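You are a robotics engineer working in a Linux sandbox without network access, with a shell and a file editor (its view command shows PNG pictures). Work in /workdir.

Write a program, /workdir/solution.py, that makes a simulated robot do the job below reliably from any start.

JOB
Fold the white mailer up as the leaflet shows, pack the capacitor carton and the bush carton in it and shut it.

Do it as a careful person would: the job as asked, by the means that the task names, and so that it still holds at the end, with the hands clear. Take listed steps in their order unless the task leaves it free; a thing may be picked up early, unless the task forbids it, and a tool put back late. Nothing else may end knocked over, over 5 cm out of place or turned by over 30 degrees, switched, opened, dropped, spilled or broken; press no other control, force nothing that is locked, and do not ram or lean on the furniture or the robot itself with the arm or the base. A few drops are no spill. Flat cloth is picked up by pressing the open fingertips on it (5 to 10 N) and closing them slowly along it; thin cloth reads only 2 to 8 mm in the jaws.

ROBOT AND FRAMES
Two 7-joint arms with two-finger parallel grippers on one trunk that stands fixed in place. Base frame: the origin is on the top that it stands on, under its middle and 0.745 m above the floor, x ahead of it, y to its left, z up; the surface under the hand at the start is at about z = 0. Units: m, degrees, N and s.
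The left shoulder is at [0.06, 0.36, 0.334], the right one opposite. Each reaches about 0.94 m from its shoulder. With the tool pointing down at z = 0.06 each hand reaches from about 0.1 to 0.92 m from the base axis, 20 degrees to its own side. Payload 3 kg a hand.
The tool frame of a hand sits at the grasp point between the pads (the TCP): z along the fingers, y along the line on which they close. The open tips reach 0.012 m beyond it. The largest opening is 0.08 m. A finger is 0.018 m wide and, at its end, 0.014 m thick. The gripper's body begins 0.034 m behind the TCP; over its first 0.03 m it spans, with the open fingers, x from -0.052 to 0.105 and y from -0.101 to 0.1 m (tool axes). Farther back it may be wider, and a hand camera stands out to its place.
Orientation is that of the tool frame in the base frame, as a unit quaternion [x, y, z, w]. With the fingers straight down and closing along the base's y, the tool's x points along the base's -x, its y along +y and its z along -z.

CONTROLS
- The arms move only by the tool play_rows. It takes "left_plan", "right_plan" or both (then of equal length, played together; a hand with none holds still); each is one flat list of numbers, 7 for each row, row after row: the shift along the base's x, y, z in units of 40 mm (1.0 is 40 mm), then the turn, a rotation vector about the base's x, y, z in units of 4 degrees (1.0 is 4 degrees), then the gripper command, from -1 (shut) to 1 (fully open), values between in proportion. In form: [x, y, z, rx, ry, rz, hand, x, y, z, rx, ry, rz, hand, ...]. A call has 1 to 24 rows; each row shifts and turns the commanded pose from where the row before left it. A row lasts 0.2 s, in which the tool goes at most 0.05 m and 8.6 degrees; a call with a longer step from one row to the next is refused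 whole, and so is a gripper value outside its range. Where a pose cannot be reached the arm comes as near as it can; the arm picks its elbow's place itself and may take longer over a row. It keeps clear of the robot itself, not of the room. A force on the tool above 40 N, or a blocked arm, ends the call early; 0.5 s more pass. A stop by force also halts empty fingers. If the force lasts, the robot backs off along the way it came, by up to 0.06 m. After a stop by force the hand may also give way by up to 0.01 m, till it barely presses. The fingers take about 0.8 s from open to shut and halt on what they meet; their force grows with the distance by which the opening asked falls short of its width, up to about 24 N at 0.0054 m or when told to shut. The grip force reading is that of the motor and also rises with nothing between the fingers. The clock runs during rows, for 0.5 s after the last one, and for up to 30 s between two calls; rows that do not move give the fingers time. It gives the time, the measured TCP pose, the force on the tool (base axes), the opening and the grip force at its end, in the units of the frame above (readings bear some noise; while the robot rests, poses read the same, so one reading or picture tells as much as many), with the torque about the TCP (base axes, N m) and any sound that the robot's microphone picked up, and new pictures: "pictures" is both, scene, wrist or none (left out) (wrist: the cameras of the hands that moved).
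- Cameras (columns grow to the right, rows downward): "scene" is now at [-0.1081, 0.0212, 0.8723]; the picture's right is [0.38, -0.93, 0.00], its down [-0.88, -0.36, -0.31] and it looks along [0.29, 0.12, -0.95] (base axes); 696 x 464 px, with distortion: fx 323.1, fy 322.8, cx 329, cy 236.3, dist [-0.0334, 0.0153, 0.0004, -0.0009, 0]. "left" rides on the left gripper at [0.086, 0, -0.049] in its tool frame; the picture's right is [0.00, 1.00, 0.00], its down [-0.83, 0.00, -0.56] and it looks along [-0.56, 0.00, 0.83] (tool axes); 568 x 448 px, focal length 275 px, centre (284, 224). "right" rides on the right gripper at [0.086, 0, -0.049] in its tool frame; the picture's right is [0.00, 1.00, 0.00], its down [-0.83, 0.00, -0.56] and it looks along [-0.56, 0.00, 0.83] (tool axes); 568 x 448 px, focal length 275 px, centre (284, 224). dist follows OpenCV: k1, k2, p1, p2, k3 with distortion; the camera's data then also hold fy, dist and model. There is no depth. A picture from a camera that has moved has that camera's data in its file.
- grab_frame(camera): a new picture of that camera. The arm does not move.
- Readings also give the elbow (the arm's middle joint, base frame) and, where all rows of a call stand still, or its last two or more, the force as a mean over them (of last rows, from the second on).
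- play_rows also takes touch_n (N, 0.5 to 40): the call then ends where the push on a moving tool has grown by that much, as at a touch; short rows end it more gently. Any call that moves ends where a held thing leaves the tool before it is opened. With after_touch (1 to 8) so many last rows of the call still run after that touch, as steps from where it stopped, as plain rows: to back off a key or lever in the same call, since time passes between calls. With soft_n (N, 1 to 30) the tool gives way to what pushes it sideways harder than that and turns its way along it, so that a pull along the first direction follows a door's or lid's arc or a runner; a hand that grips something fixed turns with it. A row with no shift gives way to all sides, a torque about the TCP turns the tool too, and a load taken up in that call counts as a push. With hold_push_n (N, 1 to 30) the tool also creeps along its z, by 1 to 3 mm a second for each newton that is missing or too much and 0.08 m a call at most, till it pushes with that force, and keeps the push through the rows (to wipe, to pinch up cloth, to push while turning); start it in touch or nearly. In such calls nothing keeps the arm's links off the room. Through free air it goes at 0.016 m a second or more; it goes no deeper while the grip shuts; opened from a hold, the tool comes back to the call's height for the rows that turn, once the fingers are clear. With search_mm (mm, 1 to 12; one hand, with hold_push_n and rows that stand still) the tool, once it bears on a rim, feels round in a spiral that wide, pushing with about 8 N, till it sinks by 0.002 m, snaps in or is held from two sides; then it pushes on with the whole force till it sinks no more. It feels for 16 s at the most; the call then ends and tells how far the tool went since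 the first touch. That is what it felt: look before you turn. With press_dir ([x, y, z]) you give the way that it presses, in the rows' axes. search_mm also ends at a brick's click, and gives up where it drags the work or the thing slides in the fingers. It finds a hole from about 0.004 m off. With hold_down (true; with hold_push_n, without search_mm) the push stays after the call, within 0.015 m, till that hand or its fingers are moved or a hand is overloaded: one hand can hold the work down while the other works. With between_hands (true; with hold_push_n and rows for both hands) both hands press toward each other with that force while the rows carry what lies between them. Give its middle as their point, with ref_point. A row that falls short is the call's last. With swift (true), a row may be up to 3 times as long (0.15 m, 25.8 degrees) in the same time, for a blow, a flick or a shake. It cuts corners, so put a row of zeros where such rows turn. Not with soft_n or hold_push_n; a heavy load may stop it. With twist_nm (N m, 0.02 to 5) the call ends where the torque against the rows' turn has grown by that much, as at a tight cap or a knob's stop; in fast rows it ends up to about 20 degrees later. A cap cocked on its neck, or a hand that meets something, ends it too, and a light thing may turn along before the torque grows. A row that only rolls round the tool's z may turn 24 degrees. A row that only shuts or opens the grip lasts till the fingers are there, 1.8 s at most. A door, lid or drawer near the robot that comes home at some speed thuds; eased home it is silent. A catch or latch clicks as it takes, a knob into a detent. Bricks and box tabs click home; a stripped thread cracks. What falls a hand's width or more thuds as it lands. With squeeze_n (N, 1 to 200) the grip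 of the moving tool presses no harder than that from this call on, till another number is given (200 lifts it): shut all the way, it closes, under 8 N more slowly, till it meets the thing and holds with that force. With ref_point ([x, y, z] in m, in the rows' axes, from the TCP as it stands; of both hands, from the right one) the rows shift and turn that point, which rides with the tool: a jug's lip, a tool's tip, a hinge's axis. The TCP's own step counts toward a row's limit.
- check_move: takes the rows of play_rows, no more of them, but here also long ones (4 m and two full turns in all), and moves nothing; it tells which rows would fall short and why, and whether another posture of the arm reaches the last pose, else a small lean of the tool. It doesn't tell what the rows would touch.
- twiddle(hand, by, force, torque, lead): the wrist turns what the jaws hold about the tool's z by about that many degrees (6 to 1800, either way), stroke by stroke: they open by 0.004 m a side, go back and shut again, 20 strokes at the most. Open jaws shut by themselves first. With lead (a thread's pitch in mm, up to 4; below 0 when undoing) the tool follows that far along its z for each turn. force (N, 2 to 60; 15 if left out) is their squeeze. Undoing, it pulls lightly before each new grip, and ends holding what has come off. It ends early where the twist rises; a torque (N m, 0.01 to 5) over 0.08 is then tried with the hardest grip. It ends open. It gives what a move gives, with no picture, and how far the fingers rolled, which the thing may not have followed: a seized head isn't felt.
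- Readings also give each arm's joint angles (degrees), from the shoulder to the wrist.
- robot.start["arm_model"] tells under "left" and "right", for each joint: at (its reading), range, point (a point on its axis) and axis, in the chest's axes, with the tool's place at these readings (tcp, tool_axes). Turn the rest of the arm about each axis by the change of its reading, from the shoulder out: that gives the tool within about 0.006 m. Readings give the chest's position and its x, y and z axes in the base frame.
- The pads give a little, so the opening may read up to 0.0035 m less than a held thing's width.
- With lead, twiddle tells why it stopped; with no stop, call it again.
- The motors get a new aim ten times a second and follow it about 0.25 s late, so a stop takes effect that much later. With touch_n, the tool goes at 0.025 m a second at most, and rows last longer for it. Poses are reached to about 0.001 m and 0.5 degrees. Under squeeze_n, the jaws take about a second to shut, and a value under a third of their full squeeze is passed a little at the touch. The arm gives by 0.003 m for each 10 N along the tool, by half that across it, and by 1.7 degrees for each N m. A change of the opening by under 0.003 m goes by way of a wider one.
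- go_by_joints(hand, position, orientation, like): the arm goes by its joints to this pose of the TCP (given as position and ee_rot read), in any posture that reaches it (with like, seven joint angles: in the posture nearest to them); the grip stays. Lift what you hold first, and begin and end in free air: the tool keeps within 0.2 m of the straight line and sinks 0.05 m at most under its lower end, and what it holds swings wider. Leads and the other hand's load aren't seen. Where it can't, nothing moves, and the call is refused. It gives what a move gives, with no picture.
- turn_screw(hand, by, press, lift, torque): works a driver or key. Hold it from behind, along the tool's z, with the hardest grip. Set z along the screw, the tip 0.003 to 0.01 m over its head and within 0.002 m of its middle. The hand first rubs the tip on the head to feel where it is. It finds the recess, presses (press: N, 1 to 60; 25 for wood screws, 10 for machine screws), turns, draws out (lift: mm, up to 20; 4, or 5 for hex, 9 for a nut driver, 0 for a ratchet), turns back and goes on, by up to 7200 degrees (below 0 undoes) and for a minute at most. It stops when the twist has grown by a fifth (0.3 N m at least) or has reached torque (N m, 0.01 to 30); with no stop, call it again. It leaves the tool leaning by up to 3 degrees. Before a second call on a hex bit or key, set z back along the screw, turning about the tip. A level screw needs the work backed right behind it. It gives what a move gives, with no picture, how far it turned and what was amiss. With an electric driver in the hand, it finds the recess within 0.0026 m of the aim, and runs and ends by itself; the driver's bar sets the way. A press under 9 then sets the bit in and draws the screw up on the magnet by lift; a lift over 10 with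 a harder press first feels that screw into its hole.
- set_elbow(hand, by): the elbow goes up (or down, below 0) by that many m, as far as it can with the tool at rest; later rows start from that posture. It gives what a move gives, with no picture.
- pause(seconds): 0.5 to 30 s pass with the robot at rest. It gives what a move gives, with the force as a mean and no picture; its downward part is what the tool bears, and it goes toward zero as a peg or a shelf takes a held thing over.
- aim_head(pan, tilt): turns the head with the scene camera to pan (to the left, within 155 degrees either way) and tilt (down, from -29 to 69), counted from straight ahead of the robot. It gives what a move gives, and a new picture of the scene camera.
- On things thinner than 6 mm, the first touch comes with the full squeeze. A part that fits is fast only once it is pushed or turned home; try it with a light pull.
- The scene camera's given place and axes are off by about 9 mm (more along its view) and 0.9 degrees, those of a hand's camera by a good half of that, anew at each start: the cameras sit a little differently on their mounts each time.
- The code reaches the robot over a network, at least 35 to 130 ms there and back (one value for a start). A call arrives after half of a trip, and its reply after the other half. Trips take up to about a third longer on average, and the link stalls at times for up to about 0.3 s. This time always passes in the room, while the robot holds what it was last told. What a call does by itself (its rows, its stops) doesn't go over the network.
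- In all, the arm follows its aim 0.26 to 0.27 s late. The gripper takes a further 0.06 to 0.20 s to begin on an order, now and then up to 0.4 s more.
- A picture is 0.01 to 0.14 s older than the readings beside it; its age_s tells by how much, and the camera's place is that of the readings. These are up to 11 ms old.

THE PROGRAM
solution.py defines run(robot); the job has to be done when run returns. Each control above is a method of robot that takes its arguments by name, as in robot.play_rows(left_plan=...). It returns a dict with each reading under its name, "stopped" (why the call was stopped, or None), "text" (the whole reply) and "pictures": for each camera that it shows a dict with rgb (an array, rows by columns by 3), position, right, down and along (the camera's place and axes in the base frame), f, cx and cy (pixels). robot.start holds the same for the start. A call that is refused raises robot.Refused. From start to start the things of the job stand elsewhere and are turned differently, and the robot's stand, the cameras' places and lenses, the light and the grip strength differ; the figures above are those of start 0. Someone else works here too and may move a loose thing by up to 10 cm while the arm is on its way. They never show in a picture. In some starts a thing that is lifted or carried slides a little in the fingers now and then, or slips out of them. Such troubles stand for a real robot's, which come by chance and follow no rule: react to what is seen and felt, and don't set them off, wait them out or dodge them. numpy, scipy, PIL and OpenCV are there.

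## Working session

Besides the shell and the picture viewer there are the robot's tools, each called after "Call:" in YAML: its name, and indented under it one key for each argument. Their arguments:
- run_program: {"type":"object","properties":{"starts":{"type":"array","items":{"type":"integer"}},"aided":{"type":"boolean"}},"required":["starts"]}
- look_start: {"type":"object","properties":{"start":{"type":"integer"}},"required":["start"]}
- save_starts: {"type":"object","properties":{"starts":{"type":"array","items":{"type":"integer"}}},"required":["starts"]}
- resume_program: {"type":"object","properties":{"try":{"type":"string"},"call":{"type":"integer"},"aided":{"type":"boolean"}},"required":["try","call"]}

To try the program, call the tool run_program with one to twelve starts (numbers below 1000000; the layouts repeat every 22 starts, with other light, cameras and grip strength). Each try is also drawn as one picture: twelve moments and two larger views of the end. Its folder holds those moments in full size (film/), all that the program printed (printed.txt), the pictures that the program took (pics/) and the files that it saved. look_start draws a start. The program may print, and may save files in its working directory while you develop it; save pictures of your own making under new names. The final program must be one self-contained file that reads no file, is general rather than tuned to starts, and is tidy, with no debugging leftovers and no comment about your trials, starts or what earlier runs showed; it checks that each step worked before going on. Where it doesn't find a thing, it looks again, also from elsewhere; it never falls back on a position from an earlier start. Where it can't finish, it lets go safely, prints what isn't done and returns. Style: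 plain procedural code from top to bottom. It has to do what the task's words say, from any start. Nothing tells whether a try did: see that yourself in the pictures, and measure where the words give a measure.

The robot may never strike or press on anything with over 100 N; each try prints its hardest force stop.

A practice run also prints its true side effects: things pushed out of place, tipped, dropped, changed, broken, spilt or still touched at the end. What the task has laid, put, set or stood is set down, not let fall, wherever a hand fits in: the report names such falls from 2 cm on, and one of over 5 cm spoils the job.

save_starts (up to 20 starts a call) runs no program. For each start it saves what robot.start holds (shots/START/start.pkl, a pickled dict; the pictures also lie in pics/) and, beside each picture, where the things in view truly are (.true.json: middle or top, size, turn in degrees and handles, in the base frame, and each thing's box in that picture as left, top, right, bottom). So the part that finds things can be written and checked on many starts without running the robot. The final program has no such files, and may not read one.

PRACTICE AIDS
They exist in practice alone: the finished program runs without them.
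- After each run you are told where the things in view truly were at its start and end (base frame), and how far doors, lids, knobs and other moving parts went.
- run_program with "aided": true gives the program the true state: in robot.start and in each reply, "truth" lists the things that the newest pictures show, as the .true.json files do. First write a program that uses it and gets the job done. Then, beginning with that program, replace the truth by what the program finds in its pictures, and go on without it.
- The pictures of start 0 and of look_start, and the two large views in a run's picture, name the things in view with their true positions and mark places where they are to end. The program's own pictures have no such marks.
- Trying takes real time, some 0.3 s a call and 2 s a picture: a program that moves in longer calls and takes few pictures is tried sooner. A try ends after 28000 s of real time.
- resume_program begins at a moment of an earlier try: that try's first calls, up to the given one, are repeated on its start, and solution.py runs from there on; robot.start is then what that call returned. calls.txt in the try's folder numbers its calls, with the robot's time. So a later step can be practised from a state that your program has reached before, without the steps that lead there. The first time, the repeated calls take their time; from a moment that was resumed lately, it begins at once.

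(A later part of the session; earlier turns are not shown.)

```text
Not done: rolling the right wall in, packing the capacitor carton, packing the bush carton, folding the right wing, folding the left wing, folding the tuck flap

start 7: the program ran to its end; ended at 843 s after 548 calls; force stops 0; side effects: bush carton was let fall 3 cm into its place; picture: runs/127_start7/film.png
truly, at the start (base frame, m): white mailer middle [0.199, -0.273, 0.002], turned 80.0 degrees; capacitor carton middle [0.285, -0.654, 0.009], turned 165.0 degrees; white mailer inside top [0.195, -0.273, 0.003], turned 80.0 degrees; bush carton middle [0.132, -0.67, 0.009], turned 44.0 degrees; yellow t-shirt middle [-0.011, -0.708, 0.032], its own corners (two of the hem, then the upper outer ends) [[0.01, -0.765, 0.001], [-0.037, -0.715, 0.001], [-0.001, -0.602, 0.004], [0.025, -0.68, 0.001]], the middle of its top edge [0.022, -0.693, 0.059], 18% lying open; white mailer right front ear middle [0.297, -0.182, 0.002], turned to -0.0 degrees (shut 90.0, open 0.0); white mailer right inner wall middle [0.232, -0.093, 0.002], turned to 0.0 degrees (shut 90.0, open 0.0); white mailer right wall top middle [0.226, -0.125, 0.002], turned to 0.0 degrees (shut 90.0, open 0.0); white mailer right outer wall middle [0.22, -0.157, 0.002], turned to -0.0 degrees (shut 90.0, open 0.0)
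truly, at the end (base frame, m): white mailer middle [0.308, -0.047, 0.002], turned 62.0 degrees; capacitor carton middle [0.307, -0.077, 0.012], turned -26.0 degrees; white mailer inside top [0.305, -0.045, 0.003], turned 62.0 degrees; bush carton middle [0.132, -0.666, 0.009], turned 45.0 degrees; white mailer tuck flap middle [0.272, -0.027, 0.187], turned to 1.3 degrees (shut 90.0, open 0.0); white mailer left lid wing middle [0.216, -0.108, 0.111], turned to -1.2 degrees (shut 90.0, open 0.0); white mailer left wall top middle [0.268, -0.122, 0.061], turned to 88.8 degrees (shut 90.0, open 0.0); white mailer lid middle [0.263, -0.022, 0.111], turned to 12.1 degrees (shut 90.0, open 0.0); white mailer left front ear middle [0.296, -0.136, 0.031], turned to 89.4 degrees (shut 90.0, open 0.0); white mailer left inner wall middle [0.27, -0.118, 0.032], turned to 90.5 degrees (shut 90.0, open 0.0); white mailer left outer wall middle [0.266, -0.124, 0.031], turned to 89.5 degrees (shut 90.0, open 0.0); white mailer front wall middle [0.356, -0.073, 0.031], turned to 85.7 degrees (shut 90.0, open 0.0); white mailer left back ear middle [0.24, -0.106, 0.032], turned to 89.4 degrees (shut 90.0, open 0.0); white mailer right lid wing middle [0.31, 0.065, 0.111], turned to -0.5 degrees (shut 90.0, open 0.0); white mailer right wall top middle [0.349, 0.028, 0.061], turned to 88.4 degrees (shut 90.0, open 0.0); white mailer back wall middle [0.26, -0.02, 0.031], turned to 84.9 degrees (shut 90.0, open 0.0)
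truly, parts that move: white mailer right front ear turns from 90 (shut) to 0 (open) degrees: -0 at the start, -0 to 158.7 on the way, 89.4 at the end; white mailer right inner wall turns from 90 (shut) to 0 (open) degrees: 0 at the start, 0 to 134.9 on the way, 90.9 at the end; white mailer right wall top turns from 90 (shut) to 0 (open) degrees: 0 at the start, -2.3 to 90 on the way, 88.4 at the end; white mailer right outer wall turns from 90 (shut) to 0 (open) degrees: -0 at the start, -0 to 90.5 on the way, 89.5 at the end; white mailer left inner wall turns from 90 (shut) to 0 (open) degrees: 0 at the start, 0 to 133.7 on the way, 90.5 at the end; white mailer left wall top turns from 90 (shut) to 0 (open) degrees: 0 at the start, -1.8 to 90.1 on the way, 88.8 at the end; white mailer left front ear turns from 90 (shut) to 0 (open) degrees: -0 at the start, -0 to 156.6 on the way, 89.4 at the end; white mailer left outer wall turns from 90 (shut) to 0 (open) degrees: -0 at the start, -0 to 90.5 on the way, 89.5 at the end
While packing the bush carton: stopped in row 4 (right hand): the arm was blocked (upper arm on something outside); the commanded pose is now the measured one
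While packing the bush carton: stopped in row 4 (right hand): the arm was blocked (upper arm on something outside); the commanded pose is now the measured one
While packing the bush carton: stopped in row 2 (right hand): the held thing left the tool; the commanded pose is now the measured one
While drawing back the right hand: out of reach
While drawing back the right hand: out of reach
While packing the bush carton: out of reach
Not done: packing the bush carton, folding the right wing, folding the left wing, folding the tuck flap, drawing the mailer near, creasing the lid, shutting the

start 30: the program ran to its end; ended at 429 s after 258 calls; force stops 0; side effects: none; picture: runs/127_start30/film.png
truly, at the start (base frame, m): white mailer middle [0.209, -0.199, 0.002], turned 100.0 degrees; capacitor carton middle [0.313, -0.525, 0.009], turned -157.0 degrees; white mailer inside top [0.205, -0.2, 0.003], turned 100.0 degrees; bush carton middle [0.312, -0.661, 0.009], turned -179.0 degrees; yellow t-shirt middle [0.039, -0.658, 0.032], its own corners (two of the hem, then the upper outer ends) [[0.06, -0.715, 0.001], [0.013, -0.665, 0.001], [0.049, -0.552, 0.004], [0.075, -0.63, 0.001]], the middle of its top edge [0.072, -0.643, 0.059], 18% lying open; switch base leaflet middle [-0.229, -1.012, 0.468], turned 90.0 degrees; green shorts middle [-0.251, -0.614, 0.031], its own corners (two of the hem, then the upper outer ends) [[-0.288, -0.583, 0.001], [-0.325, -0.68, 0.002], [-0.134, -0.68, 0.002], [-0.209, -0.561, 0.002]], the middle of its top edge [-0.15, -0.528, 0.001], 22% lying open
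truly, at the end (base frame, m): white mailer middle [0.289, -0.113, 0.017], turned 89.0 degrees; capacitor carton middle [0.313, -0.525, 0.009], turned -157.0 degrees; white mailer inside top [0.285, -0.113, 0.017], turned 89.0 degrees; white mailer front wall middle [0.342, -0.114, 0.06], turned to 69.6 degrees (shut 90.0, open 0.0); white mailer left front ear middle [0.339, -0.222, 0.059], turned to 0.6 degrees (shut 90.0, open 0.0); white mailer right front ear middle [0.343, -0.006, 0.059], turned to 1.2 degrees (shut 90.0, open 0.0); white mailer right wall top middle [0.292, 0.038, 0.017], turned to -0.1 degrees (shut 90.0, open 0.0); white mailer right inner wall middle [0.292, 0.07, 0.017], turned to -0.0 degrees (shut 90.0, open 0.0); white mailer right outer wall middle [0.291, 0.005, 0.017], turned to 0.0 degrees (shut 90.0, open 0.0); white mailer left outer wall middle [0.287, -0.231, 0.017], turned to 0.0 degrees (shut 90.0, open 0.0); white mailer right back ear middle [0.212, -0.004, 0.002], turned to 0.1 degrees (shut 90.0, open 0.0); white mailer left wall top middle [0.286, -0.264, 0.017], turned to -0.4 degrees (shut 90.0, open 0.0); white mailer left inner wall middle [0.286, -0.296, 0.017], turned to 0.3 degrees (shut 90.0, open 0.0); white mailer back wall middle [0.209, -0.112, 0.002], turned to 16.3 degrees (shut 90.0, open 0.0); white mailer right lid wing middle [0.13, -0.014, 0.012], turned to 29.2 degrees (shut 90.0, open 0.0); white mailer left back ear middle [0.209, -0.22, 0.002], turned to 0.1 degrees (shut 90.0, open 0.0)
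truly, parts that move: white mailer left inner wall turns from 90 (shut) to 0 (open) degrees: 0 at the start, 0 to 0.6 on the way, 0.3 at the end; white mailer left wall top turns from 90 (shut) to 0 (open) degrees: 0 at the start, -0.6 to 0 on the way, -0.4 at the end; white mailer left outer wall turns from 90 (shut) to 0 (open) degrees: -0 at the start, -0 to 2.5 on the way, 0 at the end; white mailer right front ear turns from 90 (shut) to 0 (open) degrees: -0 at the start, -0 to 3.1 on the way, 1.2 at the end; white mailer front wall turns from 90 (shut) to 0 (open) degrees: 0 at the start, 0 to 125.5 on the way, 69.6 at the end; white mailer left front ear turns from 90 (shut) to 0 (open) degrees: -0 at the start, -0 to 0.8 on the way, 0.6 at the end; white mailer right outer wall turns from 90 (shut) to 0 (open) degrees: -0 at the start, -0 to 2.9 on the way, 0 at the end; white mailer right wall top turns from 90 (shut) to 0 (open) degrees: 0 at the start, -0.1 to 0 on the way, -0.1 at the end
While raising the back wall: the left hand did not get hold of the card
While raising the back wall: the left hand did not get hold of the card
While raising the back wall: the left hand did not get hold of the card
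While raising the back wall: the left hand did not get hold of the card
Not done: raising the back wall, folding the left ears, raising the left wall, rolling the left wall in, folding the right ears, raising the right wall, rolling
```

```bash
cd /workdir && wc src/*.py && cat src/a_motion.py
```

```text
  330  1677 13177 src/a_motion.py
   43   251  2184 src/b_model.py
  479  3105 24358 src/b_vision.py
  868  4921 38504 src/c_steps.py
   30   176  1510 src/d_truth.py
   64   580  4787 src/e_debug.py
 1814 10710 84520 total
"""Fold the flat mailer, pack the two cartons in it and shut it.

Lengths are in mm and angles in degrees.
A hand's pose is [x, y, z, heading, lean_x, lean_y, gap]: the point between the fingertips'
ends, the side that the camera is on, the way that the wrist leans, and the jaws' opening.
The mailer's frame lies under the middle of its floor, with x toward the front wall.
A side is 1 for the mailer's left and -1 for its right; the hand of that side does the work
on it while the other hand holds the front wall.
"""
from contextlib import suppress
from functools import partial
from types import SimpleNamespace

import cv2
import numpy as np
from scipy.spatial.transform import Rotation

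HAND = {1: 'left', -1: 'right'}
SIDE = {'left': 1, 'right': -1}
SHOULDER = {'left': np.array([60., 360.]), 'right': np.array([60., -360.])}
PARK = {'left': [235, 115, 330, 75, 0, 0, 80], 'right': [285, -600, 330, -135, 11, 11, 80]}
WATCH = {'left': [255, 45, 230, 75, 0, 0, 80], 'right': [335, -150, 220, -55, 0, 0, 80]}
ASIDE = [395, -310, 230, -120, 0, 0, 80]    # the right hand, between those two
ALOFT = [500, -440, 450, -135, 0, 0, 80]    # the right hand, with its arm well off the table
TRIES = 4
TIP = 12.3      # from the TCP to the fingertips' ends
FINGER = 14     # thickness of a fingertip
CARTONS = {'capacitor carton': (62, 40, 18), 'bush carton': (55, 36, 17)}

# robot, its last reading, each hand's commanded pose, and what is known of the things
now = SimpleNamespace()


class Trouble(Exception):
    """A step did not go as planned."""


# ---------------------------------------------------------------- poses

def sind(angle):
    return np.sin(np.radians(angle))


def cosd(angle):
    return np.cos(np.radians(angle))


def wrap(angle, period=360):
    return (angle + period / 2) % period - period / 2


def bearing(vector):
    return np.degrees(np.arctan2(vector[1], vector[0]))


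def rotation(vector):
    return Rotation.from_rotvec(vector, degrees=True).as_matrix()


def spin(angle):
    return rotation([0, 0, angle])


def tool_axes(pose):
    return rotation([-pose[5], pose[4], 0]) @ spin(pose[3]) @ np.diag([1., -1, -1])


def tcp(pose):
    """The TCP of a pose, in m."""
    return (np.asarray(pose[:3]) - tool_axes(pose)[:, 2] * TIP) / 1000


def pose_of(point, axes, near, gap):
    """The pose with these tool axes whose heading is the nearest to `near`."""
    up = -axes[:, 2]
    level = np.hypot(up[0], up[1])
    lean = up[:2] / max(level, 1e-9) * bearing([up[2], level])
    heading = bearing(rotation([lean[1], -lean[0], 0]) @ axes[:, 0])
    return np.r_[point, near + wrap(heading - near), lean, gap]


def changed(pose, **parts):
    pose = np.array(pose, float)
    for name, value in parts.items():
        pose[['x', 'y', 'z', 'heading', 'lean_x', 'lean_y', 'gap'].index(name)] = value
    return pose


def raised(pose, by):
    return changed(pose, z=pose[2] + by)


def at(x, y, z, heading=0, lean_x=0, lean_y=0, gap=0, side=1, finger=0, by=(0, 0, 0)):
    """The pose that puts a point of the hand at a place in the mailer's frame.

    That point lies `by` (tool axes) from the middle between the fingertips, or from the pad of
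    a finger (1 or -1 along the tool's y). With side -1 everything is mirrored.
    """
    turn = spin(now.box[2])
    pose = np.r_[turn @ [x, side * y, z] + [*now.box[:2], 0], side * heading + now.box[2],
                 turn[:2, :2] @ [lean_x, side * lean_y], gap]
    pose[:3] -= tool_axes(pose) @ [by[0], side * (by[1] + finger * gap / 2), by[2]]
    return pose


def in_box(pose):
    """A pose in the mailer's frame."""
    turn = spin(-now.box[2])
    return np.r_[turn @ np.subtract(pose[:3], [*now.box[:2], 0]), pose[3] - now.box[2],
                 turn[:2, :2] @ pose[4:6], pose[6]]


def measured(hand, near=None):
    axes = Rotation.from_quat(now.reading[hand + '_ee_rot']).as_matrix()
    point = np.array(now.reading[hand + '_position']) * 1000 + axes[:, 2] * TIP
    return pose_of(point, axes, now.aim[hand][3] if near is None else near, opening(hand))


def opening(hand):
    return now.reading[hand + '_width'] * 1000


def force(hand):
    """The force on a hand, in the mailer's axes."""
    felt = now.reading.get(hand + '_mean force', now.reading[hand + '_ft_force'])
    return spin(-now.box[2]) @ felt


# ---------------------------------------------------------------- the arms' postures

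def chain(hand, joints):
    """The TCP (m), the tool's axes, and a point and the axis of each joint."""
    model = now.arms[hand]
    points, axes = np.array(model['point']), np.array(model['axis'])
    turn, shift = np.eye(3), np.array(now.reading['chest position'], float)
    for i, step in enumerate(rotation(axes * np.subtract(joints, model['at'])[:, None])):
        point = points[i].copy()
        points[i], axes[i] = turn @ point + shift, turn @ axes[i]
        turn = turn @ step
        shift = points[i] - turn @ point
    return turn @ model['tcp'] + shift, turn @ np.array(model['tool_axes']).T, points, axes


def jacobian(tip, points, axes):
    return np.vstack([np.cross(axes, tip - points).T, .3 * axes.T])


def pose_error(pose, tip, axes):
    turn = Rotation.from_matrix(tool_axes(pose) @ axes.T).as_rotvec()
    return np.degrees(np.r_[tcp(pose) - tip, .3 * turn])


def nearest_posture(hand, pose, joints, count=7):
    """The joint angles nearest to these that reach the pose; only the first `count` move."""
    joints = np.array(joints, float)
    for _ in range(30):
        tip, turn, points, axes = chain(hand, joints)
        error = pose_error(pose, tip, turn)
        if np.linalg.norm(error) < .01:
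            break
        step = np.linalg.lstsq(jacobian(tip, points, axes)[:, :count], error, rcond=1e-3)[0]
        joints[:count] += step * min(1, 12 / np.abs(step).max())
    return joints


def posture(hand, pose, swing=0):
    """Joint angles for a pose with the elbow up and the forearm rolled by about `swing`."""
    side, unit = SIDE[hand], np.eye(7)
    base = -side * bearing(pose[:2] - SHOULDER[hand])
    joints = np.array([base, 10, 0, 140, swing, 30, side * pose[3] - 180 + base - swing])
    signs = np.array([-side, 1, -side])
    for _ in range(40):
        tip, turn, points, axes = chain(hand, joints)
        axes[:3], points[:3] = np.eye(3), points[1]     # the shoulder as one ball joint
        weights = np.array([1, 2.5, 12 * (joints[3] > 172), 6 * (joints[5] < -29)])
        wishes = np.array([unit[4], axes[3, 1] * unit[0] - axes[3, 0] * unit[1], unit[3], unit[5]])
        misses = [swing - joints[4], -np.degrees(axes[3, 2]), 172 - joints[3], -29 - joints[5]]
        step = np.linalg.lstsq(
            np.vstack([3000 * jacobian(tip, points, axes), wishes * weights[:, None], .7 * unit]),
            np.r_[3000 * pose_error(pose, tip, turn), misses * weights, np.zeros(7)],
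            rcond=None)[0]
        step *= min(1, 12 / np.abs(step).max())
        shoulder = (Rotation.from_rotvec(step[:3], degrees=True)
                    * Rotation.from_euler('ZYZ', joints[:3] * signs, degrees=True))
        a, b, c = shoulder.as_euler('ZYZ', degrees=True) * signs
        joints = np.r_[(a, b, c) if abs(c) < 90 else (wrap(a + 180), -b, wrap(c + 180)),
                       joints[3:] + step[3:]]
        if np.abs(step).max() < .1:
            break
    if abs(joints[1]) < 4:      # an upright upper arm turns at its first joint alone
        joints = nearest_posture(hand, pose, joints + joints[2] * (unit[0] - unit[2]))
    return joints


def posture_with_roll(hand, pose, roll):
    """Joint angles for a pose with the last joint at `roll`, which sets the wrist's place."""
    joints = posture(hand, pose)
    for angle in np.linspace(joints[6], roll, 8)[1:]:
        joints = nearest_posture(hand, pose, np.r_[joints[:6], angle], 6)
    return joints


# ---------------------------------------------------------------- moving

def plan(start, poses):
    """The flat list of rows that leads from one pose through the others."""
    rows = []
    for pose in poses:
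        turn = Rotation.from_matrix(tool_axes(pose) @ tool_axes(start).T).as_rotvec(degrees=True)
        rows += [*(tcp(pose) - tcp(start)) / .04, *turn / 4, np.clip(pose[6] / 40 - 1, -1, 1)]
        start = pose
    return [float(value) for value in rows]


def note(reply, hands):
    """Take over the readings after a move. Returns why it stopped or fell short, if it did."""
    now.reading = reply
    now.clicks += reply['text'].count('click')
    debug_reply(reply)  #D
    why = reply['stopped'] or ('out of reach' if 'out of reach' in reply['text'] else '')
    for hand in SIDE if reply['stopped'] else hands:
        error = measured(hand) - now.aim[hand]
        if why:
            now.aim[hand][:6] += error[:6]
        elif np.linalg.norm(error[:3]) > 5 + np.linalg.norm(force(hand)) / 1.5:
            now.aim[hand][:3] += error[:3]
    return why


def play(paths, rest=0, holding=False, roughly=False, **options):
    """Move each hand through its poses, one row for each, and then rest for so many rows."""
    count = max(map(len, paths.values())) + rest
    paths = {hand: list(path) + [path[-1]] * (count - len(path)) for hand, path in paths.items()}
    size = int(np.ceil(count / np.ceil(count / 24)))
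    first = 0
    while first < count:
        parts = {hand: path[first:first + size] for hand, path in paths.items()}
        try:
            reply = now.robot.play_rows(
                **{hand + '_plan': plan(now.aim[hand], part) for hand, part in parts.items()},
                **options)
        except now.robot.Refused as refusal:
            raise Trouble(f'a move was refused: {refusal}')
        for hand, part in parts.items():
            now.aim[hand] = np.array(part[-1], float)
        why = note(reply, paths)
        if roughly and why == 'out of reach':
            why = ''
        if why and (holding or 'left the tool' not in why):
            raise Trouble(why)
        if why:     # card that only brushed the fingers has left them: go on from there
            distances = sum(np.linalg.norm((part - measured(hand))[:, :6], axis=1)
                            for hand, part in parts.items())
            first += int(distances.argmin())
        else:
            first += size


def go(hand, *way, step=30, turn=7, **options):
    """Move a hand along straight lines through these poses, `step` mm a row at the most."""
    start, path = now.aim[hand], []
    for pose in np.array(way, float):
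        angle = np.linalg.norm((pose - start)[3:6])
        distance = np.linalg.norm(tcp(pose) - tcp(start)) * 1000
        count = int(max(1, np.ceil(distance / step - 1e-6), np.ceil(angle / turn)))
        path += list(np.linspace(start, pose, count + 1)[1:])
        start = pose
    play({hand: path}, **options)


def set_gap(hand, gap, **options):
    go(hand, changed(now.aim[hand], gap=gap), rest=3, **options)


def wait(seconds):
    now.reading = now.robot.pause(seconds=seconds)


def reachable(hand, *way):
    rows = plan(now.aim[hand], np.array(way, float))
    text = now.robot.check_move(**{hand + '_plan': rows})['text']
    open('texts.txt', 'a').write(f'CHECK {np.round(way[-1])} {text}\n====\n')  #D
    return 'short by' not in text


def by_joints(hand, pose, joints):
    reply = now.robot.go_by_joints(
        hand=hand, position=tcp(pose).tolist(), like=joints.tolist(),
        orientation=Rotation.from_matrix(tool_axes(pose)).as_quat().tolist())
    now.aim[hand][:6] = pose[:6]
    why = note(reply, [hand])
    if why:
        raise Trouble(why)


def hop(hand, pose, joints, stride=30):
    """Go to a pose and a posture in hops so short that the hand keeps to the straight line."""
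    if abs(pose[6] - now.aim[hand][6]) > 1:
        go(hand, changed(now.aim[hand], gap=pose[6]))
    start = np.array(now.reading[hand + '_joint angles'])
    count = int(np.abs(joints - start).max() / stride) + 2
    try:
        for via, like in zip(np.linspace(now.aim[hand], pose, count)[1:],
                             np.linspace(start, joints, count)[1:]):
            by_joints(hand, via, nearest_posture(hand, via, like))
    except now.robot.Refused:
        print('   hop refused', hand, np.round(via), np.round(like), str(__import__('sys').exc_info()[1])[:110])  #D
        go(hand, pose)


def glide(hand, *way, swing=0):
    """Move through free air, arriving at each pose in a well-defined posture."""
    for pose in np.array(way, float):
        hop(hand, pose, posture(hand, pose, swing))


def settle(hand, swing=0):
    glide(hand, now.aim[hand], swing=swing)


def carry(goal, *hands, lift=0, holding=True):
    """Move the hands as one with the mailer, so that it comes to the goal (x, y, turn)."""
    held = {hand: in_box(now.aim[hand]) for hand in hands}
    change = goal - now.box
    count = int(max(np.hypot(*change[:2]) / 12, abs(change[2]) / 4, abs(lift) / 8)) + 1
    paths = {hand: [] for hand in hands}
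    for i, now.box in enumerate(np.linspace(now.box, goal, count + 1)[1:], 1):
        for hand in hands:
            paths[hand].append(raised(at(*held[hand]), lift * i / count))
    play(paths, rest=1, holding=holding)
```

```bash
cd /workdir && sed -n 1,420p src/c_steps.py
```

```text
# ---------------------------------------------------------------- holding and letting go

def check(condition, complaint):
    if not condition:
        raise Trouble(complaint)


def clamp(hand):
    """Shut the jaws and make sure that they hold one layer of card."""
    set_gap(hand, 0, squeeze_n=200)
    check(1.2 < opening(hand) < 5.5, f'the {hand} hand did not get hold of the card')


def rise(hand):
    """Lift a hand clear of the mailer and take it to where it watches from."""
    pose = now.aim[hand]
    outward = spin(bearing(pose[:2] - SHOULDER[hand]))[:2, 0]
    lean = pose[4:6] + outward * max(0, 330 - (pose[:2] + 4 * pose[4:6] - SHOULDER[hand]) @ outward) / 4
    go(hand, np.r_[pose[:2], max(pose[2], 75), pose[3], lean, pose[6]], step=15)
    glide(hand, changed((2 * now.aim[hand] + WATCH[hand]) / 3, z=210), WATCH[hand])


def front_grip(side, high, gap=0, above=0):
    """The pose in which the other hand holds the front wall while this side is worked on."""
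    angle, y, height, lean = (84, -42, 45, 0) if high else (86, -66, 24, -5)
    height = above or height
    cramped = 303 - np.linalg.norm(at(55, y, 0, side=side)[:2] - SHOULDER[HAND[-side]])
    return at(52.5 + height * cosd(angle), y, 1.5 + height * sind(angle), -90, 90 - angle,
              lean + np.clip(cramped / 4.5, 0, 20), gap, side)


def hold(side, station, high=False):
    """Have the front wall in the hand opposite this side, and the mailer at the station."""
    hand, grip = HAND[-side], partial(front_grip, side, high)
    if now.holder != (side, high):
        let_go()
        look(hand)
        glide(hand, grip(50, 130) + np.r_[spin(now.box[2]) @ [25, 0, 0], 0, 0, 0, 0],
              grip(50, 68), swing=-10 if high else -30)
        go(hand, grip(36 if high else 48), step=5, touch_n=12)
        clamp(hand)
        now.holder = side, high
    carry(station, hand)
    show(hand, 'held')  #D


def let_go():
    if now.holder:
        side, high = now.holder
        now.holder = None
        set_gap(HAND[-side], 36)
        go(HAND[-side], front_grip(side, high, 36, 72))
        glide(HAND[-side], at(70, -45, 150, -80, gap=36, side=side), WATCH[HAND[-side]])


def retreat():
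    """Let go of everything and lift both hands clear, the working hand first."""
    hands = sorted(SIDE, key=lambda hand: -now.aim[hand][2])
    now.holder = None
    for hand in hands * 2:
        try:
            if hand == 'right' and now.carrying:
                now.carrying = False
                wait(1)
                if opening(hand) > 10:
                    go(hand, changed(now.aim[hand], z=9), step=5, touch_n=4)
            if now.aim[hand][2] < 215:
                set_gap(hand, min(80, opening(hand) + 20))
                rise(hand)
        except Trouble as trouble:
            print(f'While drawing back the {hand} hand: {trouble}')


# ---------------------------------------------------------------- getting ready

def park():
    """Take both hands to where they hide nothing and look down on the table beside the robot."""
    glide('right', changed(now.aim['right'], z=330), PARK['right'])
    if now.aim['left'][1] < 50:
        glide('left', [370, -60, 300, 80, 0, 0, 80])
    glide('left', PARK['left'])


def slot_grip(side, facing, z, gap):
    """The pose with the edges of both fingertips in the two slots of one side."""
    pose = at(0, 81 * side - 1.5 * facing, z, 90 * facing, 0, -35 * facing, gap, by=(-9, 0, 0))
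    return changed(pose, heading=wrap(pose[3] - 80) + 80)


def way_to_work_place():
    """Places that take the flat blank to where it is folded, without sweeping farther ahead."""
    x, y, turn = now.box
    corners = np.vstack([panel.corners for panel in PANELS.values()])
    ahead = lambda angle: (corners @ spin(angle)[0, :2]).max()
    limit = max(385, x + ahead(turn))
    way = [np.array([min(np.clip(x, 192, 215), limit - ahead(angle)), -112, angle])
           for angle in np.linspace(turn, 0, int(abs(turn) / 15) + 2)]
    return list(np.linspace(now.box, way[0], int(abs(y + 112) / 50) + 2)[1:-1]) + way


def best_slot_grip(way):
    """The grip that takes the blank the farthest along its way, and how many places that is."""
    start, best = now.box, (0, None)
    for side, facing in ((1, 1), (-1, 1), (1, -1), (-1, -1)):
        poses = [slot_grip(side, facing, 90, 41), slot_grip(side, facing, -10, 41)]
        held = in_box(poses[-1])
        for now.box in way:
            poses.append(at(*held))
        now.box = start
        for count in range(len(way), best[0], -1):
            part = poses[:count + 2]
            wrists = [pose[0] - 220 * tool_axes(pose)[0, 2] for pose in part]
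            if max(wrists) < 425 and reachable('left', *part):
                best = count, (side, facing)
                break
    return best


def nudge_blank():
    """Turn the blank by pushing at the edge of its tuck flap, to bring its slots within reach."""
    way = np.sign(now.box[2])
    edge = partial(at, -228, -94 * way, lean_x=4)
    heading = wrap(now.box[2] - 130, 180) + 130
    glide('left', changed(edge(60), heading=heading))
    go('left', changed(edge(7), heading=heading))
    go('left', changed(edge(.8), heading=heading), step=1.5)
    carry(now.box - [0, 0, 40 * way], 'left', holding=False)


def slide_blank(grip, way):
    """Slide the flat blank along, held by the web between two slots, as far as the arm gets."""
    try:
        go('left', slot_grip(*grip, 90, 41))
        look('left', now.aim['left'], still=True)
        go('left', slot_grip(*grip, 7, 41), step=20)
        go('left', slot_grip(*grip, -.5, 41), step=1.5, rest=1)
        set_gap('left', 0, squeeze_n=200)
        show('left', 'slot')  #D
        check(27 < opening('left') < 36, 'the fingertips missed the slots')
        go('left', raised(now.aim['left'], .8))
        for place in way:
            carry(place, 'left')
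    except Trouble as trouble:
        check('out of reach' in str(trouble), trouble)
    set_gap('left', 41)


def place_blank():
    """Bring the flat blank to where it is folded."""
    before = np.zeros(3)
    for _ in range(6):
        look('left', np.r_[now.box[:2] + [80, 30], 130, 45, 0, 0, 80])
        now.box[2] = wrap(now.box[2] - 70) + 70
        way = way_to_work_place()
        if np.all(np.abs(way[-1] - now.box) < [6, 8, 3]):
            return
        stuck, before = np.abs(now.box - before).max() < 3, now.box.copy()
        count, grip = (0, None) if stuck else best_slot_grip(way)
        print('   slot', grip, count, len(way), now.box)  #D
        if grip:
            slide_blank(grip, way[:count])
        else:
            nudge_blank()
        go('left', raised(now.aim['left'], 8), step=3)
        go('left', changed(now.aim['left'], z=80))
    raise Trouble('the blank does not come to its place')


# ---------------------------------------------------------------- front and back wall

CORNER = (-9, -FINGER, 0)   # the rear outer corner of the shut fingertips


def press_down(pose):
    """Pin the blank to the table with the right hand's fingertips."""
    go('right', changed(pose, z=9))
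    go('right', changed(pose, z=-5.5), step=1.2, rest=2)
    show('right', 'press')  #D
    check(force('right')[2] > 8, 'the right hand does not bear on the blank')


def pin_floor():
    """Bring the right hand down on the back of the floor."""
    look('left')
    glide('left', PARK['left'])
    glide('right', [330, -90, 170, -180, 0, 0, 80])
    go('right', [250, -100, 100, -180, 0, 0, 80], at(-38, 22, 50, -180, 4, gap=80))
    press_down(at(-38, 22, 0, -180, 4, gap=80))
    glide('left', WATCH['left'], [310, -10, 190, 70, 0, 0, 80])
    look_from_front(still=True)


def look_from_front(expected=None, still=False):
    """Look with the left hand, its wrist turned away from the right one."""
    glide('left', at(135, 50, 110, 0, 0, 8, 80), swing=-24)
    look('left', now.aim['left'], expected, still)


def lift_by_edge(hand, on_edge):
    """Press a fingertip against the cut edge of a flat panel and swing it up by friction."""
    go(hand, raised(on_edge(0, 4), 70), raised(on_edge(0, 4), 6))
    go(hand, raised(on_edge(0, 4), .2), step=1.2, rest=1)
    go(hand, raised(on_edge(0, -6), .2), step=1.2, rest=1)
    show(hand, 'push')  #D
    go(hand, *[raised(on_edge(angle, -6), -.3) for angle in range(5, 71, 5)])
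    show(hand, 'lifted')  #D
    go(hand, on_edge(70, 15), step=5)


def raise_front():
    """Lift the front wall by its edge, then bend it far over so that it stays up."""
    def on_edge(angle, off):
        radius = 58.5 + off
        return at(52.5 + radius * cosd(angle), 50, radius * sind(angle), 0, angle / 9, 13, by=CORNER)

    def on_face(angle, off):
        return at(52.5 + 48 * cosd(angle) + off * sind(angle), 80,
                  1.5 + 48 * sind(angle) - off * cosd(angle),
                  np.interp(angle, [45, 130], [55, 20]),
                  np.interp(angle, [45, 75, 130], [22, 32, 41]), 6, by=CORNER)

    if now.fold['front'] < 15:
        place_blank()
    pin_floor()
    if now.fold['front'] < 25:
        lift_by_edge('left', on_edge)
    outside = partial(at, 111, 80, heading=55, lean_x=17, lean_y=6, by=CORNER)
    glide('left', outside(60), swing=25)
    go('left', outside(24))
    go('left', on_face(45, 9.5), on_face(60, 7.5), on_face(75, 6.5), on_face(90, 5.5), step=7)
    go('left', on_face(105, 2.5), on_face(120, 2.5), on_face(130, 2.5), step=7)
    show('left', 'over')  #D
    wait(25)
    go('left', on_face(105, 2.5), on_face(80, 6.5), outside(70), step=10)
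    look_from_front({'front': 73})
    check(now.fold['front'] > 60, 'the front wall does not stay up')


def crease_back():
    """Pin the back wall and tip the floor up, so that the lid then stands off the table."""
    def on_wall(angle, radius, above=0):
        return at(-52.5 + radius * cosd(angle), 60, .7 + radius * sind(angle) + above, 0,
                  np.interp(angle, [10, 47], [0, 24]), 7, by=CORNER)

    if now.aim['right'][2] > 0:
        pin_floor()
    go('right', raised(now.aim['right'], 14), step=4)
    press_down(at(-66, 20, 0, -180, 4, gap=80))
    look_from_front(still=True)
    go('left', on_wall(0, 138, 30), on_wall(0, 138, 4))
    go('left', on_wall(0, 110), step=4)
    go('left', on_wall(0, 102), step=1.2, rest=1)
    show('left', 'push')  #D
    go('left', *[on_wall(angle, np.interp(angle, [20, 47], [102, 105]))
                 for angle in np.linspace(2.5, 47, 19)], rest=1)
    show('left', 'tipped')  #D
    go('left', on_wall(35, 106), on_wall(22, 106), on_wall(18, 116), step=10)
    go('left', changed(now.aim['left'], z=80), at(95, 110, 130, 35))
    glide('left', WATCH['left'])
    # The right hand slides forward over the floor, which lays it flat, and pushes the mailer on.
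    go('right', changed(now.aim['right'], z=5.5), step=3)
    go('right', at(30, 0, 5.5, -180, gap=80), step=10)
    go('right', at(42.5, 0, 5.5, -180, gap=80), step=3)
    carry([294, -106, 0], 'right', holding=False)
    go('right', at(20, 0, 5.5, -180, gap=80), at(10, -126, 14, -160, gap=80))
    settle('right', -60)
    look('left', expected={'back': 6})
    check(now.fold['back'] > 2, 'the lid still lies flat')


def wing_grip(angle, gap=0):
    """The pose that holds the lid by its left wing, with the back wall at this angle."""
    pose = at(-52.5, 114, 138.5, 90, 0, 20, gap, finger=-1, by=(0, 0, -22))
    hinge, turn = at(-52.5, 0, 1.5)[:3], rotation(spin(now.box[2]) @ [0, angle - 90, 0])
    return pose_of(hinge + turn @ (pose[:3] - hinge), turn @ tool_axes(pose), pose[3], gap)


def raise_back():
    """Swing the lid up by its wing, grip it, and bend the back wall far over with it."""
    def on_wing(angle, heading, lean_x, lean_y, y=125.5, depth=14, off=0):
        radius = 133 + (125.5 - y) * .35
        return at(-52.5 - radius * cosd(angle), y, 1.5 + radius * sind(angle), heading, lean_x,
                  lean_y, 80, finger=-1, by=(0, off, -depth))

    if now.aim['right'][2] > 20:
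        look('left')
        if now.fold['back'] > 60:
            return
        glide('right', at(28, -124, 90, -160, gap=80), at(10, -126, 14, -160, gap=80), swing=-60)
    press_down(at(28, -124, 0, -160, -3.8, -1.4, 80))
    look('left', expected={'back': 13}, still=True)
    glide('left', at(-104, 106, 150, 15, gap=80))
    go('left', on_wing(14, 12, -4, 18.5, depth=-30, off=15),
       on_wing(14, 12, -4, 18.5, depth=18, off=10))
    go('left', on_wing(14, 16, -4, 18.5, depth=18, off=1), on_wing(23, 20, -4, 19, depth=15),
       on_wing(32, 25, -4.5, 19, depth=12), on_wing(34, 45, -5, 19), on_wing(36, 68, -5, 19),
       on_wing(40, 68, -6, 19, 105), step=10)
    go('left', *[on_wing(*row) for row in np.vstack([
        np.linspace([40, 68, -6, 20, 105, 14], [75, 85, -6, 20, 108, 18], 8),
        np.linspace([79, 86, -4, 20, 109, 19], [92, 90, 2, 20, 114, 22], 4)])], step=14, rest=1)
    go('left', *[wing_grip(92, gap) for gap in range(70, -1, -10)])
    show('left', 'wing')  #D
    clamp('left')

    go('right', changed(now.aim['right'], z=12), step=5)
    go('right', at(26, -126, 28, -160, 5, 0, 80), at(24, -135, 70, -160, 16, 0, 80),
       at(70, -165, 100, -150, 16, 0, 80))
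    glide('right', ASIDE)

    # Lifted, the floor hangs from the back wall; set down on its front edge, it folds the crease.
    carry([228, -200, -9], 'left', lift=4)
    for angle, lift in ((94, 4), (94, 70), (105, 55), (115, 35), (125, 15)):
        glide('left', raised(wing_grip(angle), lift), swing=angle - 70)
    go('left', wing_grip(135), step=12, holding=True)
    show('left', 'over')  #D
    wait(25)
    go('left', wing_grip(120), wing_grip(105), raised(wing_grip(96), 4), step=15, holding=True)
    for now.box in np.linspace(now.box, SIDE_STATION[1], 4)[1:]:
        glide('left', raised(wing_grip(96), 4), swing=25)
    go('left', wing_grip(94), step=3, holding=True)
    set_gap('left', 80)
    go('left', at(-45, 142, 120, 90, gap=80), at(10, 135, 150, 75, gap=80))
    look('left', expected={'back': 75})
    check(now.fold['back'] > 60, 'the back wall does not stay up')


# ---------------------------------------------------------------- ears and side walls

SIDE_STATION = {1: [236, -96, 12], -1: [198, 32, 16]}


def fold_ears(side):
    """Bend both ears of a side far in, so that they stay nearly square."""
    hand = HAND[side]
    pad = partial(at, side=side, finger=-1)
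    back = partial(at, side=side, finger=1, by=(0, FINGER, 0))
    hold(side, SIDE_STATION[side])
    go(HAND[-side], changed(now.aim[HAND[-side]], z=front_grip(side, False)[2] - 1.5))
    look(hand)

    glide(hand, back(74, 117, 80, -7, -4, 0, 16), back(74, 117, 30, -7, -4, 0, 16))
    go(hand, back(51, 119, 27, -5, -2, 0, 40),
       *[back(x, y, 27, lean_y=(105 - y) / 10, gap=80)
         for x, y in ((28, 105), (18, 81), (22, 61), (33, 56))],
       step=8, rest=1)
    show(hand, 'front ear')  #D
    go(hand, *[back(18, y, z, gap=80) for y, z in ((65, 27), (93, 27), (118, 50), (123, 80))])

    # The outer finger reaches under the wing and fetches the back ear forward ...
    glide(hand, pad(-50, 150, 75, 60, 10, 10, 80), pad(-82, 146, 27, 60, 12, 20, 80),
          pad(-82, 120, 27, 60, 12, 20, 80), swing=28)
    go(hand, pad(-66, 121, 27, 60, 12, 20, 80), pad(-45, 121, 27, 45, 14, 14, 80),
       pad(-27, 108, 27, 25, 14, 12, 60), pad(-21, 88, 27, 5, 12, 12, 36), step=10, rest=1)
    show(hand, 'back ear 1')  #D
    go(hand, pad(-17, 100, 27, 5, 12, 10, 36), pad(-14, 116, 32, 5, 12, 8, 36),
       pad(-14, 125, 64, 5, 12, 4, 36), pad(-22, 152, 64, 8, 16, 0, 6), step=15)
    # ... and the back of the inner finger pushes it on toward the back wall.
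    glide(hand, back(-26, 134, 28, 8, 16, 0, 6), swing=10)
    go(hand, back(-24, 116, 28, 8, 16, 0, 12), back(-14, 100, 28, 8, 16, 0, 40),
       back(-12, 84, 28, 8, 16, 0, 70), back(-14, 66, 28, 8, 20, 0, 80),
       back(-22, 55, 28, 8, 20, 0, 80), back(-32, 49, 28, 8, 22, 0, 80), step=8, rest=1)
    show(hand, 'back ear 2')  #D
    go(hand, back(-22, 60, 28, 8, 20, 0, 80), back(-16, 76, 28, 8, 16, 0, 70),
       back(-14, 100, 28, 8, 14, 0, 50), back(-5, 120, 70, 8, 8, 0, 30), step=15)
    glide(hand, at(15, 120, 150, 20, gap=30, side=side))
    ears = [('front ear', side), ('back ear', side)]
    look(hand, expected=dict.fromkeys(ears, 80))
    check(min(now.fold[ear] for ear in ears) > 65, 'an ear does not stay in')


def look_at_side(side, expected=None):
    look(HAND[side], at(15, 120, 150, 20, gap=80, side=side), expected)


def raise_side(side):
    """Curl the inner wall up by its edge, grip it, and pull the outer wall up with it."""
    def on_edge(angle, off):
        radius = 65.5 + off
        return at(27, 147.5 + radius * cosd(angle), radius * sind(angle), 90, 11, angle / 12,
                  side=side, by=(-9, FINGER, 0))

    def behind(y, z, gap=80):
        return at(27, y, z, 0, 1, 2, gap, side, finger=-1)

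    def gripped(angle, lean, gap=0):
        return at(27, 91 - angle / 30 + 59.5 * cosd(angle) + 48 * sind(lean),
                  1.5 + 59.5 * sind(angle) + 47 * cosd(lean), 0, 0, lean, gap, side)

    hand = HAND[side]
    hold(side, SIDE_STATION[side] + np.array([2, -16, -4]) * (side > 0))
    look_at_side(side)
    if now.fold['top', side] + now.fold['inner', side] < 22:
        glide(hand, on_edge(70, 60), raised(on_edge(0, 4), 70))
        lift_by_edge(hand, on_edge)
    glide(hand, behind(205, 85), behind(219, 55), swing=-30)
    go(hand, behind(219, 16), step=10)
    go(hand, behind(204, 20), behind(188, 30, 66), behind(172, 42, 50), behind(161, 50, 38),
       *[behind(155, 51, gap) for gap in (30, 20, 10, 0)], step=6)
    show(hand, 'curl')  #D
    clamp(hand)
    go(hand, *[gripped(angle, max(6 - .6 * angle, -14)) for angle in range(6, 61, 6)],
       gripped(70, -12), gripped(86, -8), rest=10, holding=True)
    show(hand, 'pulled')  #D
    go(hand, gripped(70, -6), gripped(60, 0), gripped(48, 4))
    set_gap(hand, 30)
    go(hand, changed(now.aim[hand], z=130))
    look_at_side(side, {('outer', side): 43, ('inner', side): 30})
    check(now.fold['outer', side] > 25, 'the side wall does not stay up')


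def astride(side, y, z, gap=36, lean=0, x=-2, heading=0):
    """The pose with the back of the inner finger here and the other finger farther out."""
    return at(x, y, z, heading, max(0, lean - 4) / 2, lean, gap, side, finger=1, by=(0, FINGER, 0))


def press(hand, start, end):
    """Bear on a wall's top with the palm, which drags it inward on the way between two poses."""
    go(hand, changed(now.aim[hand], z=start[2]), start, rest=4)
```

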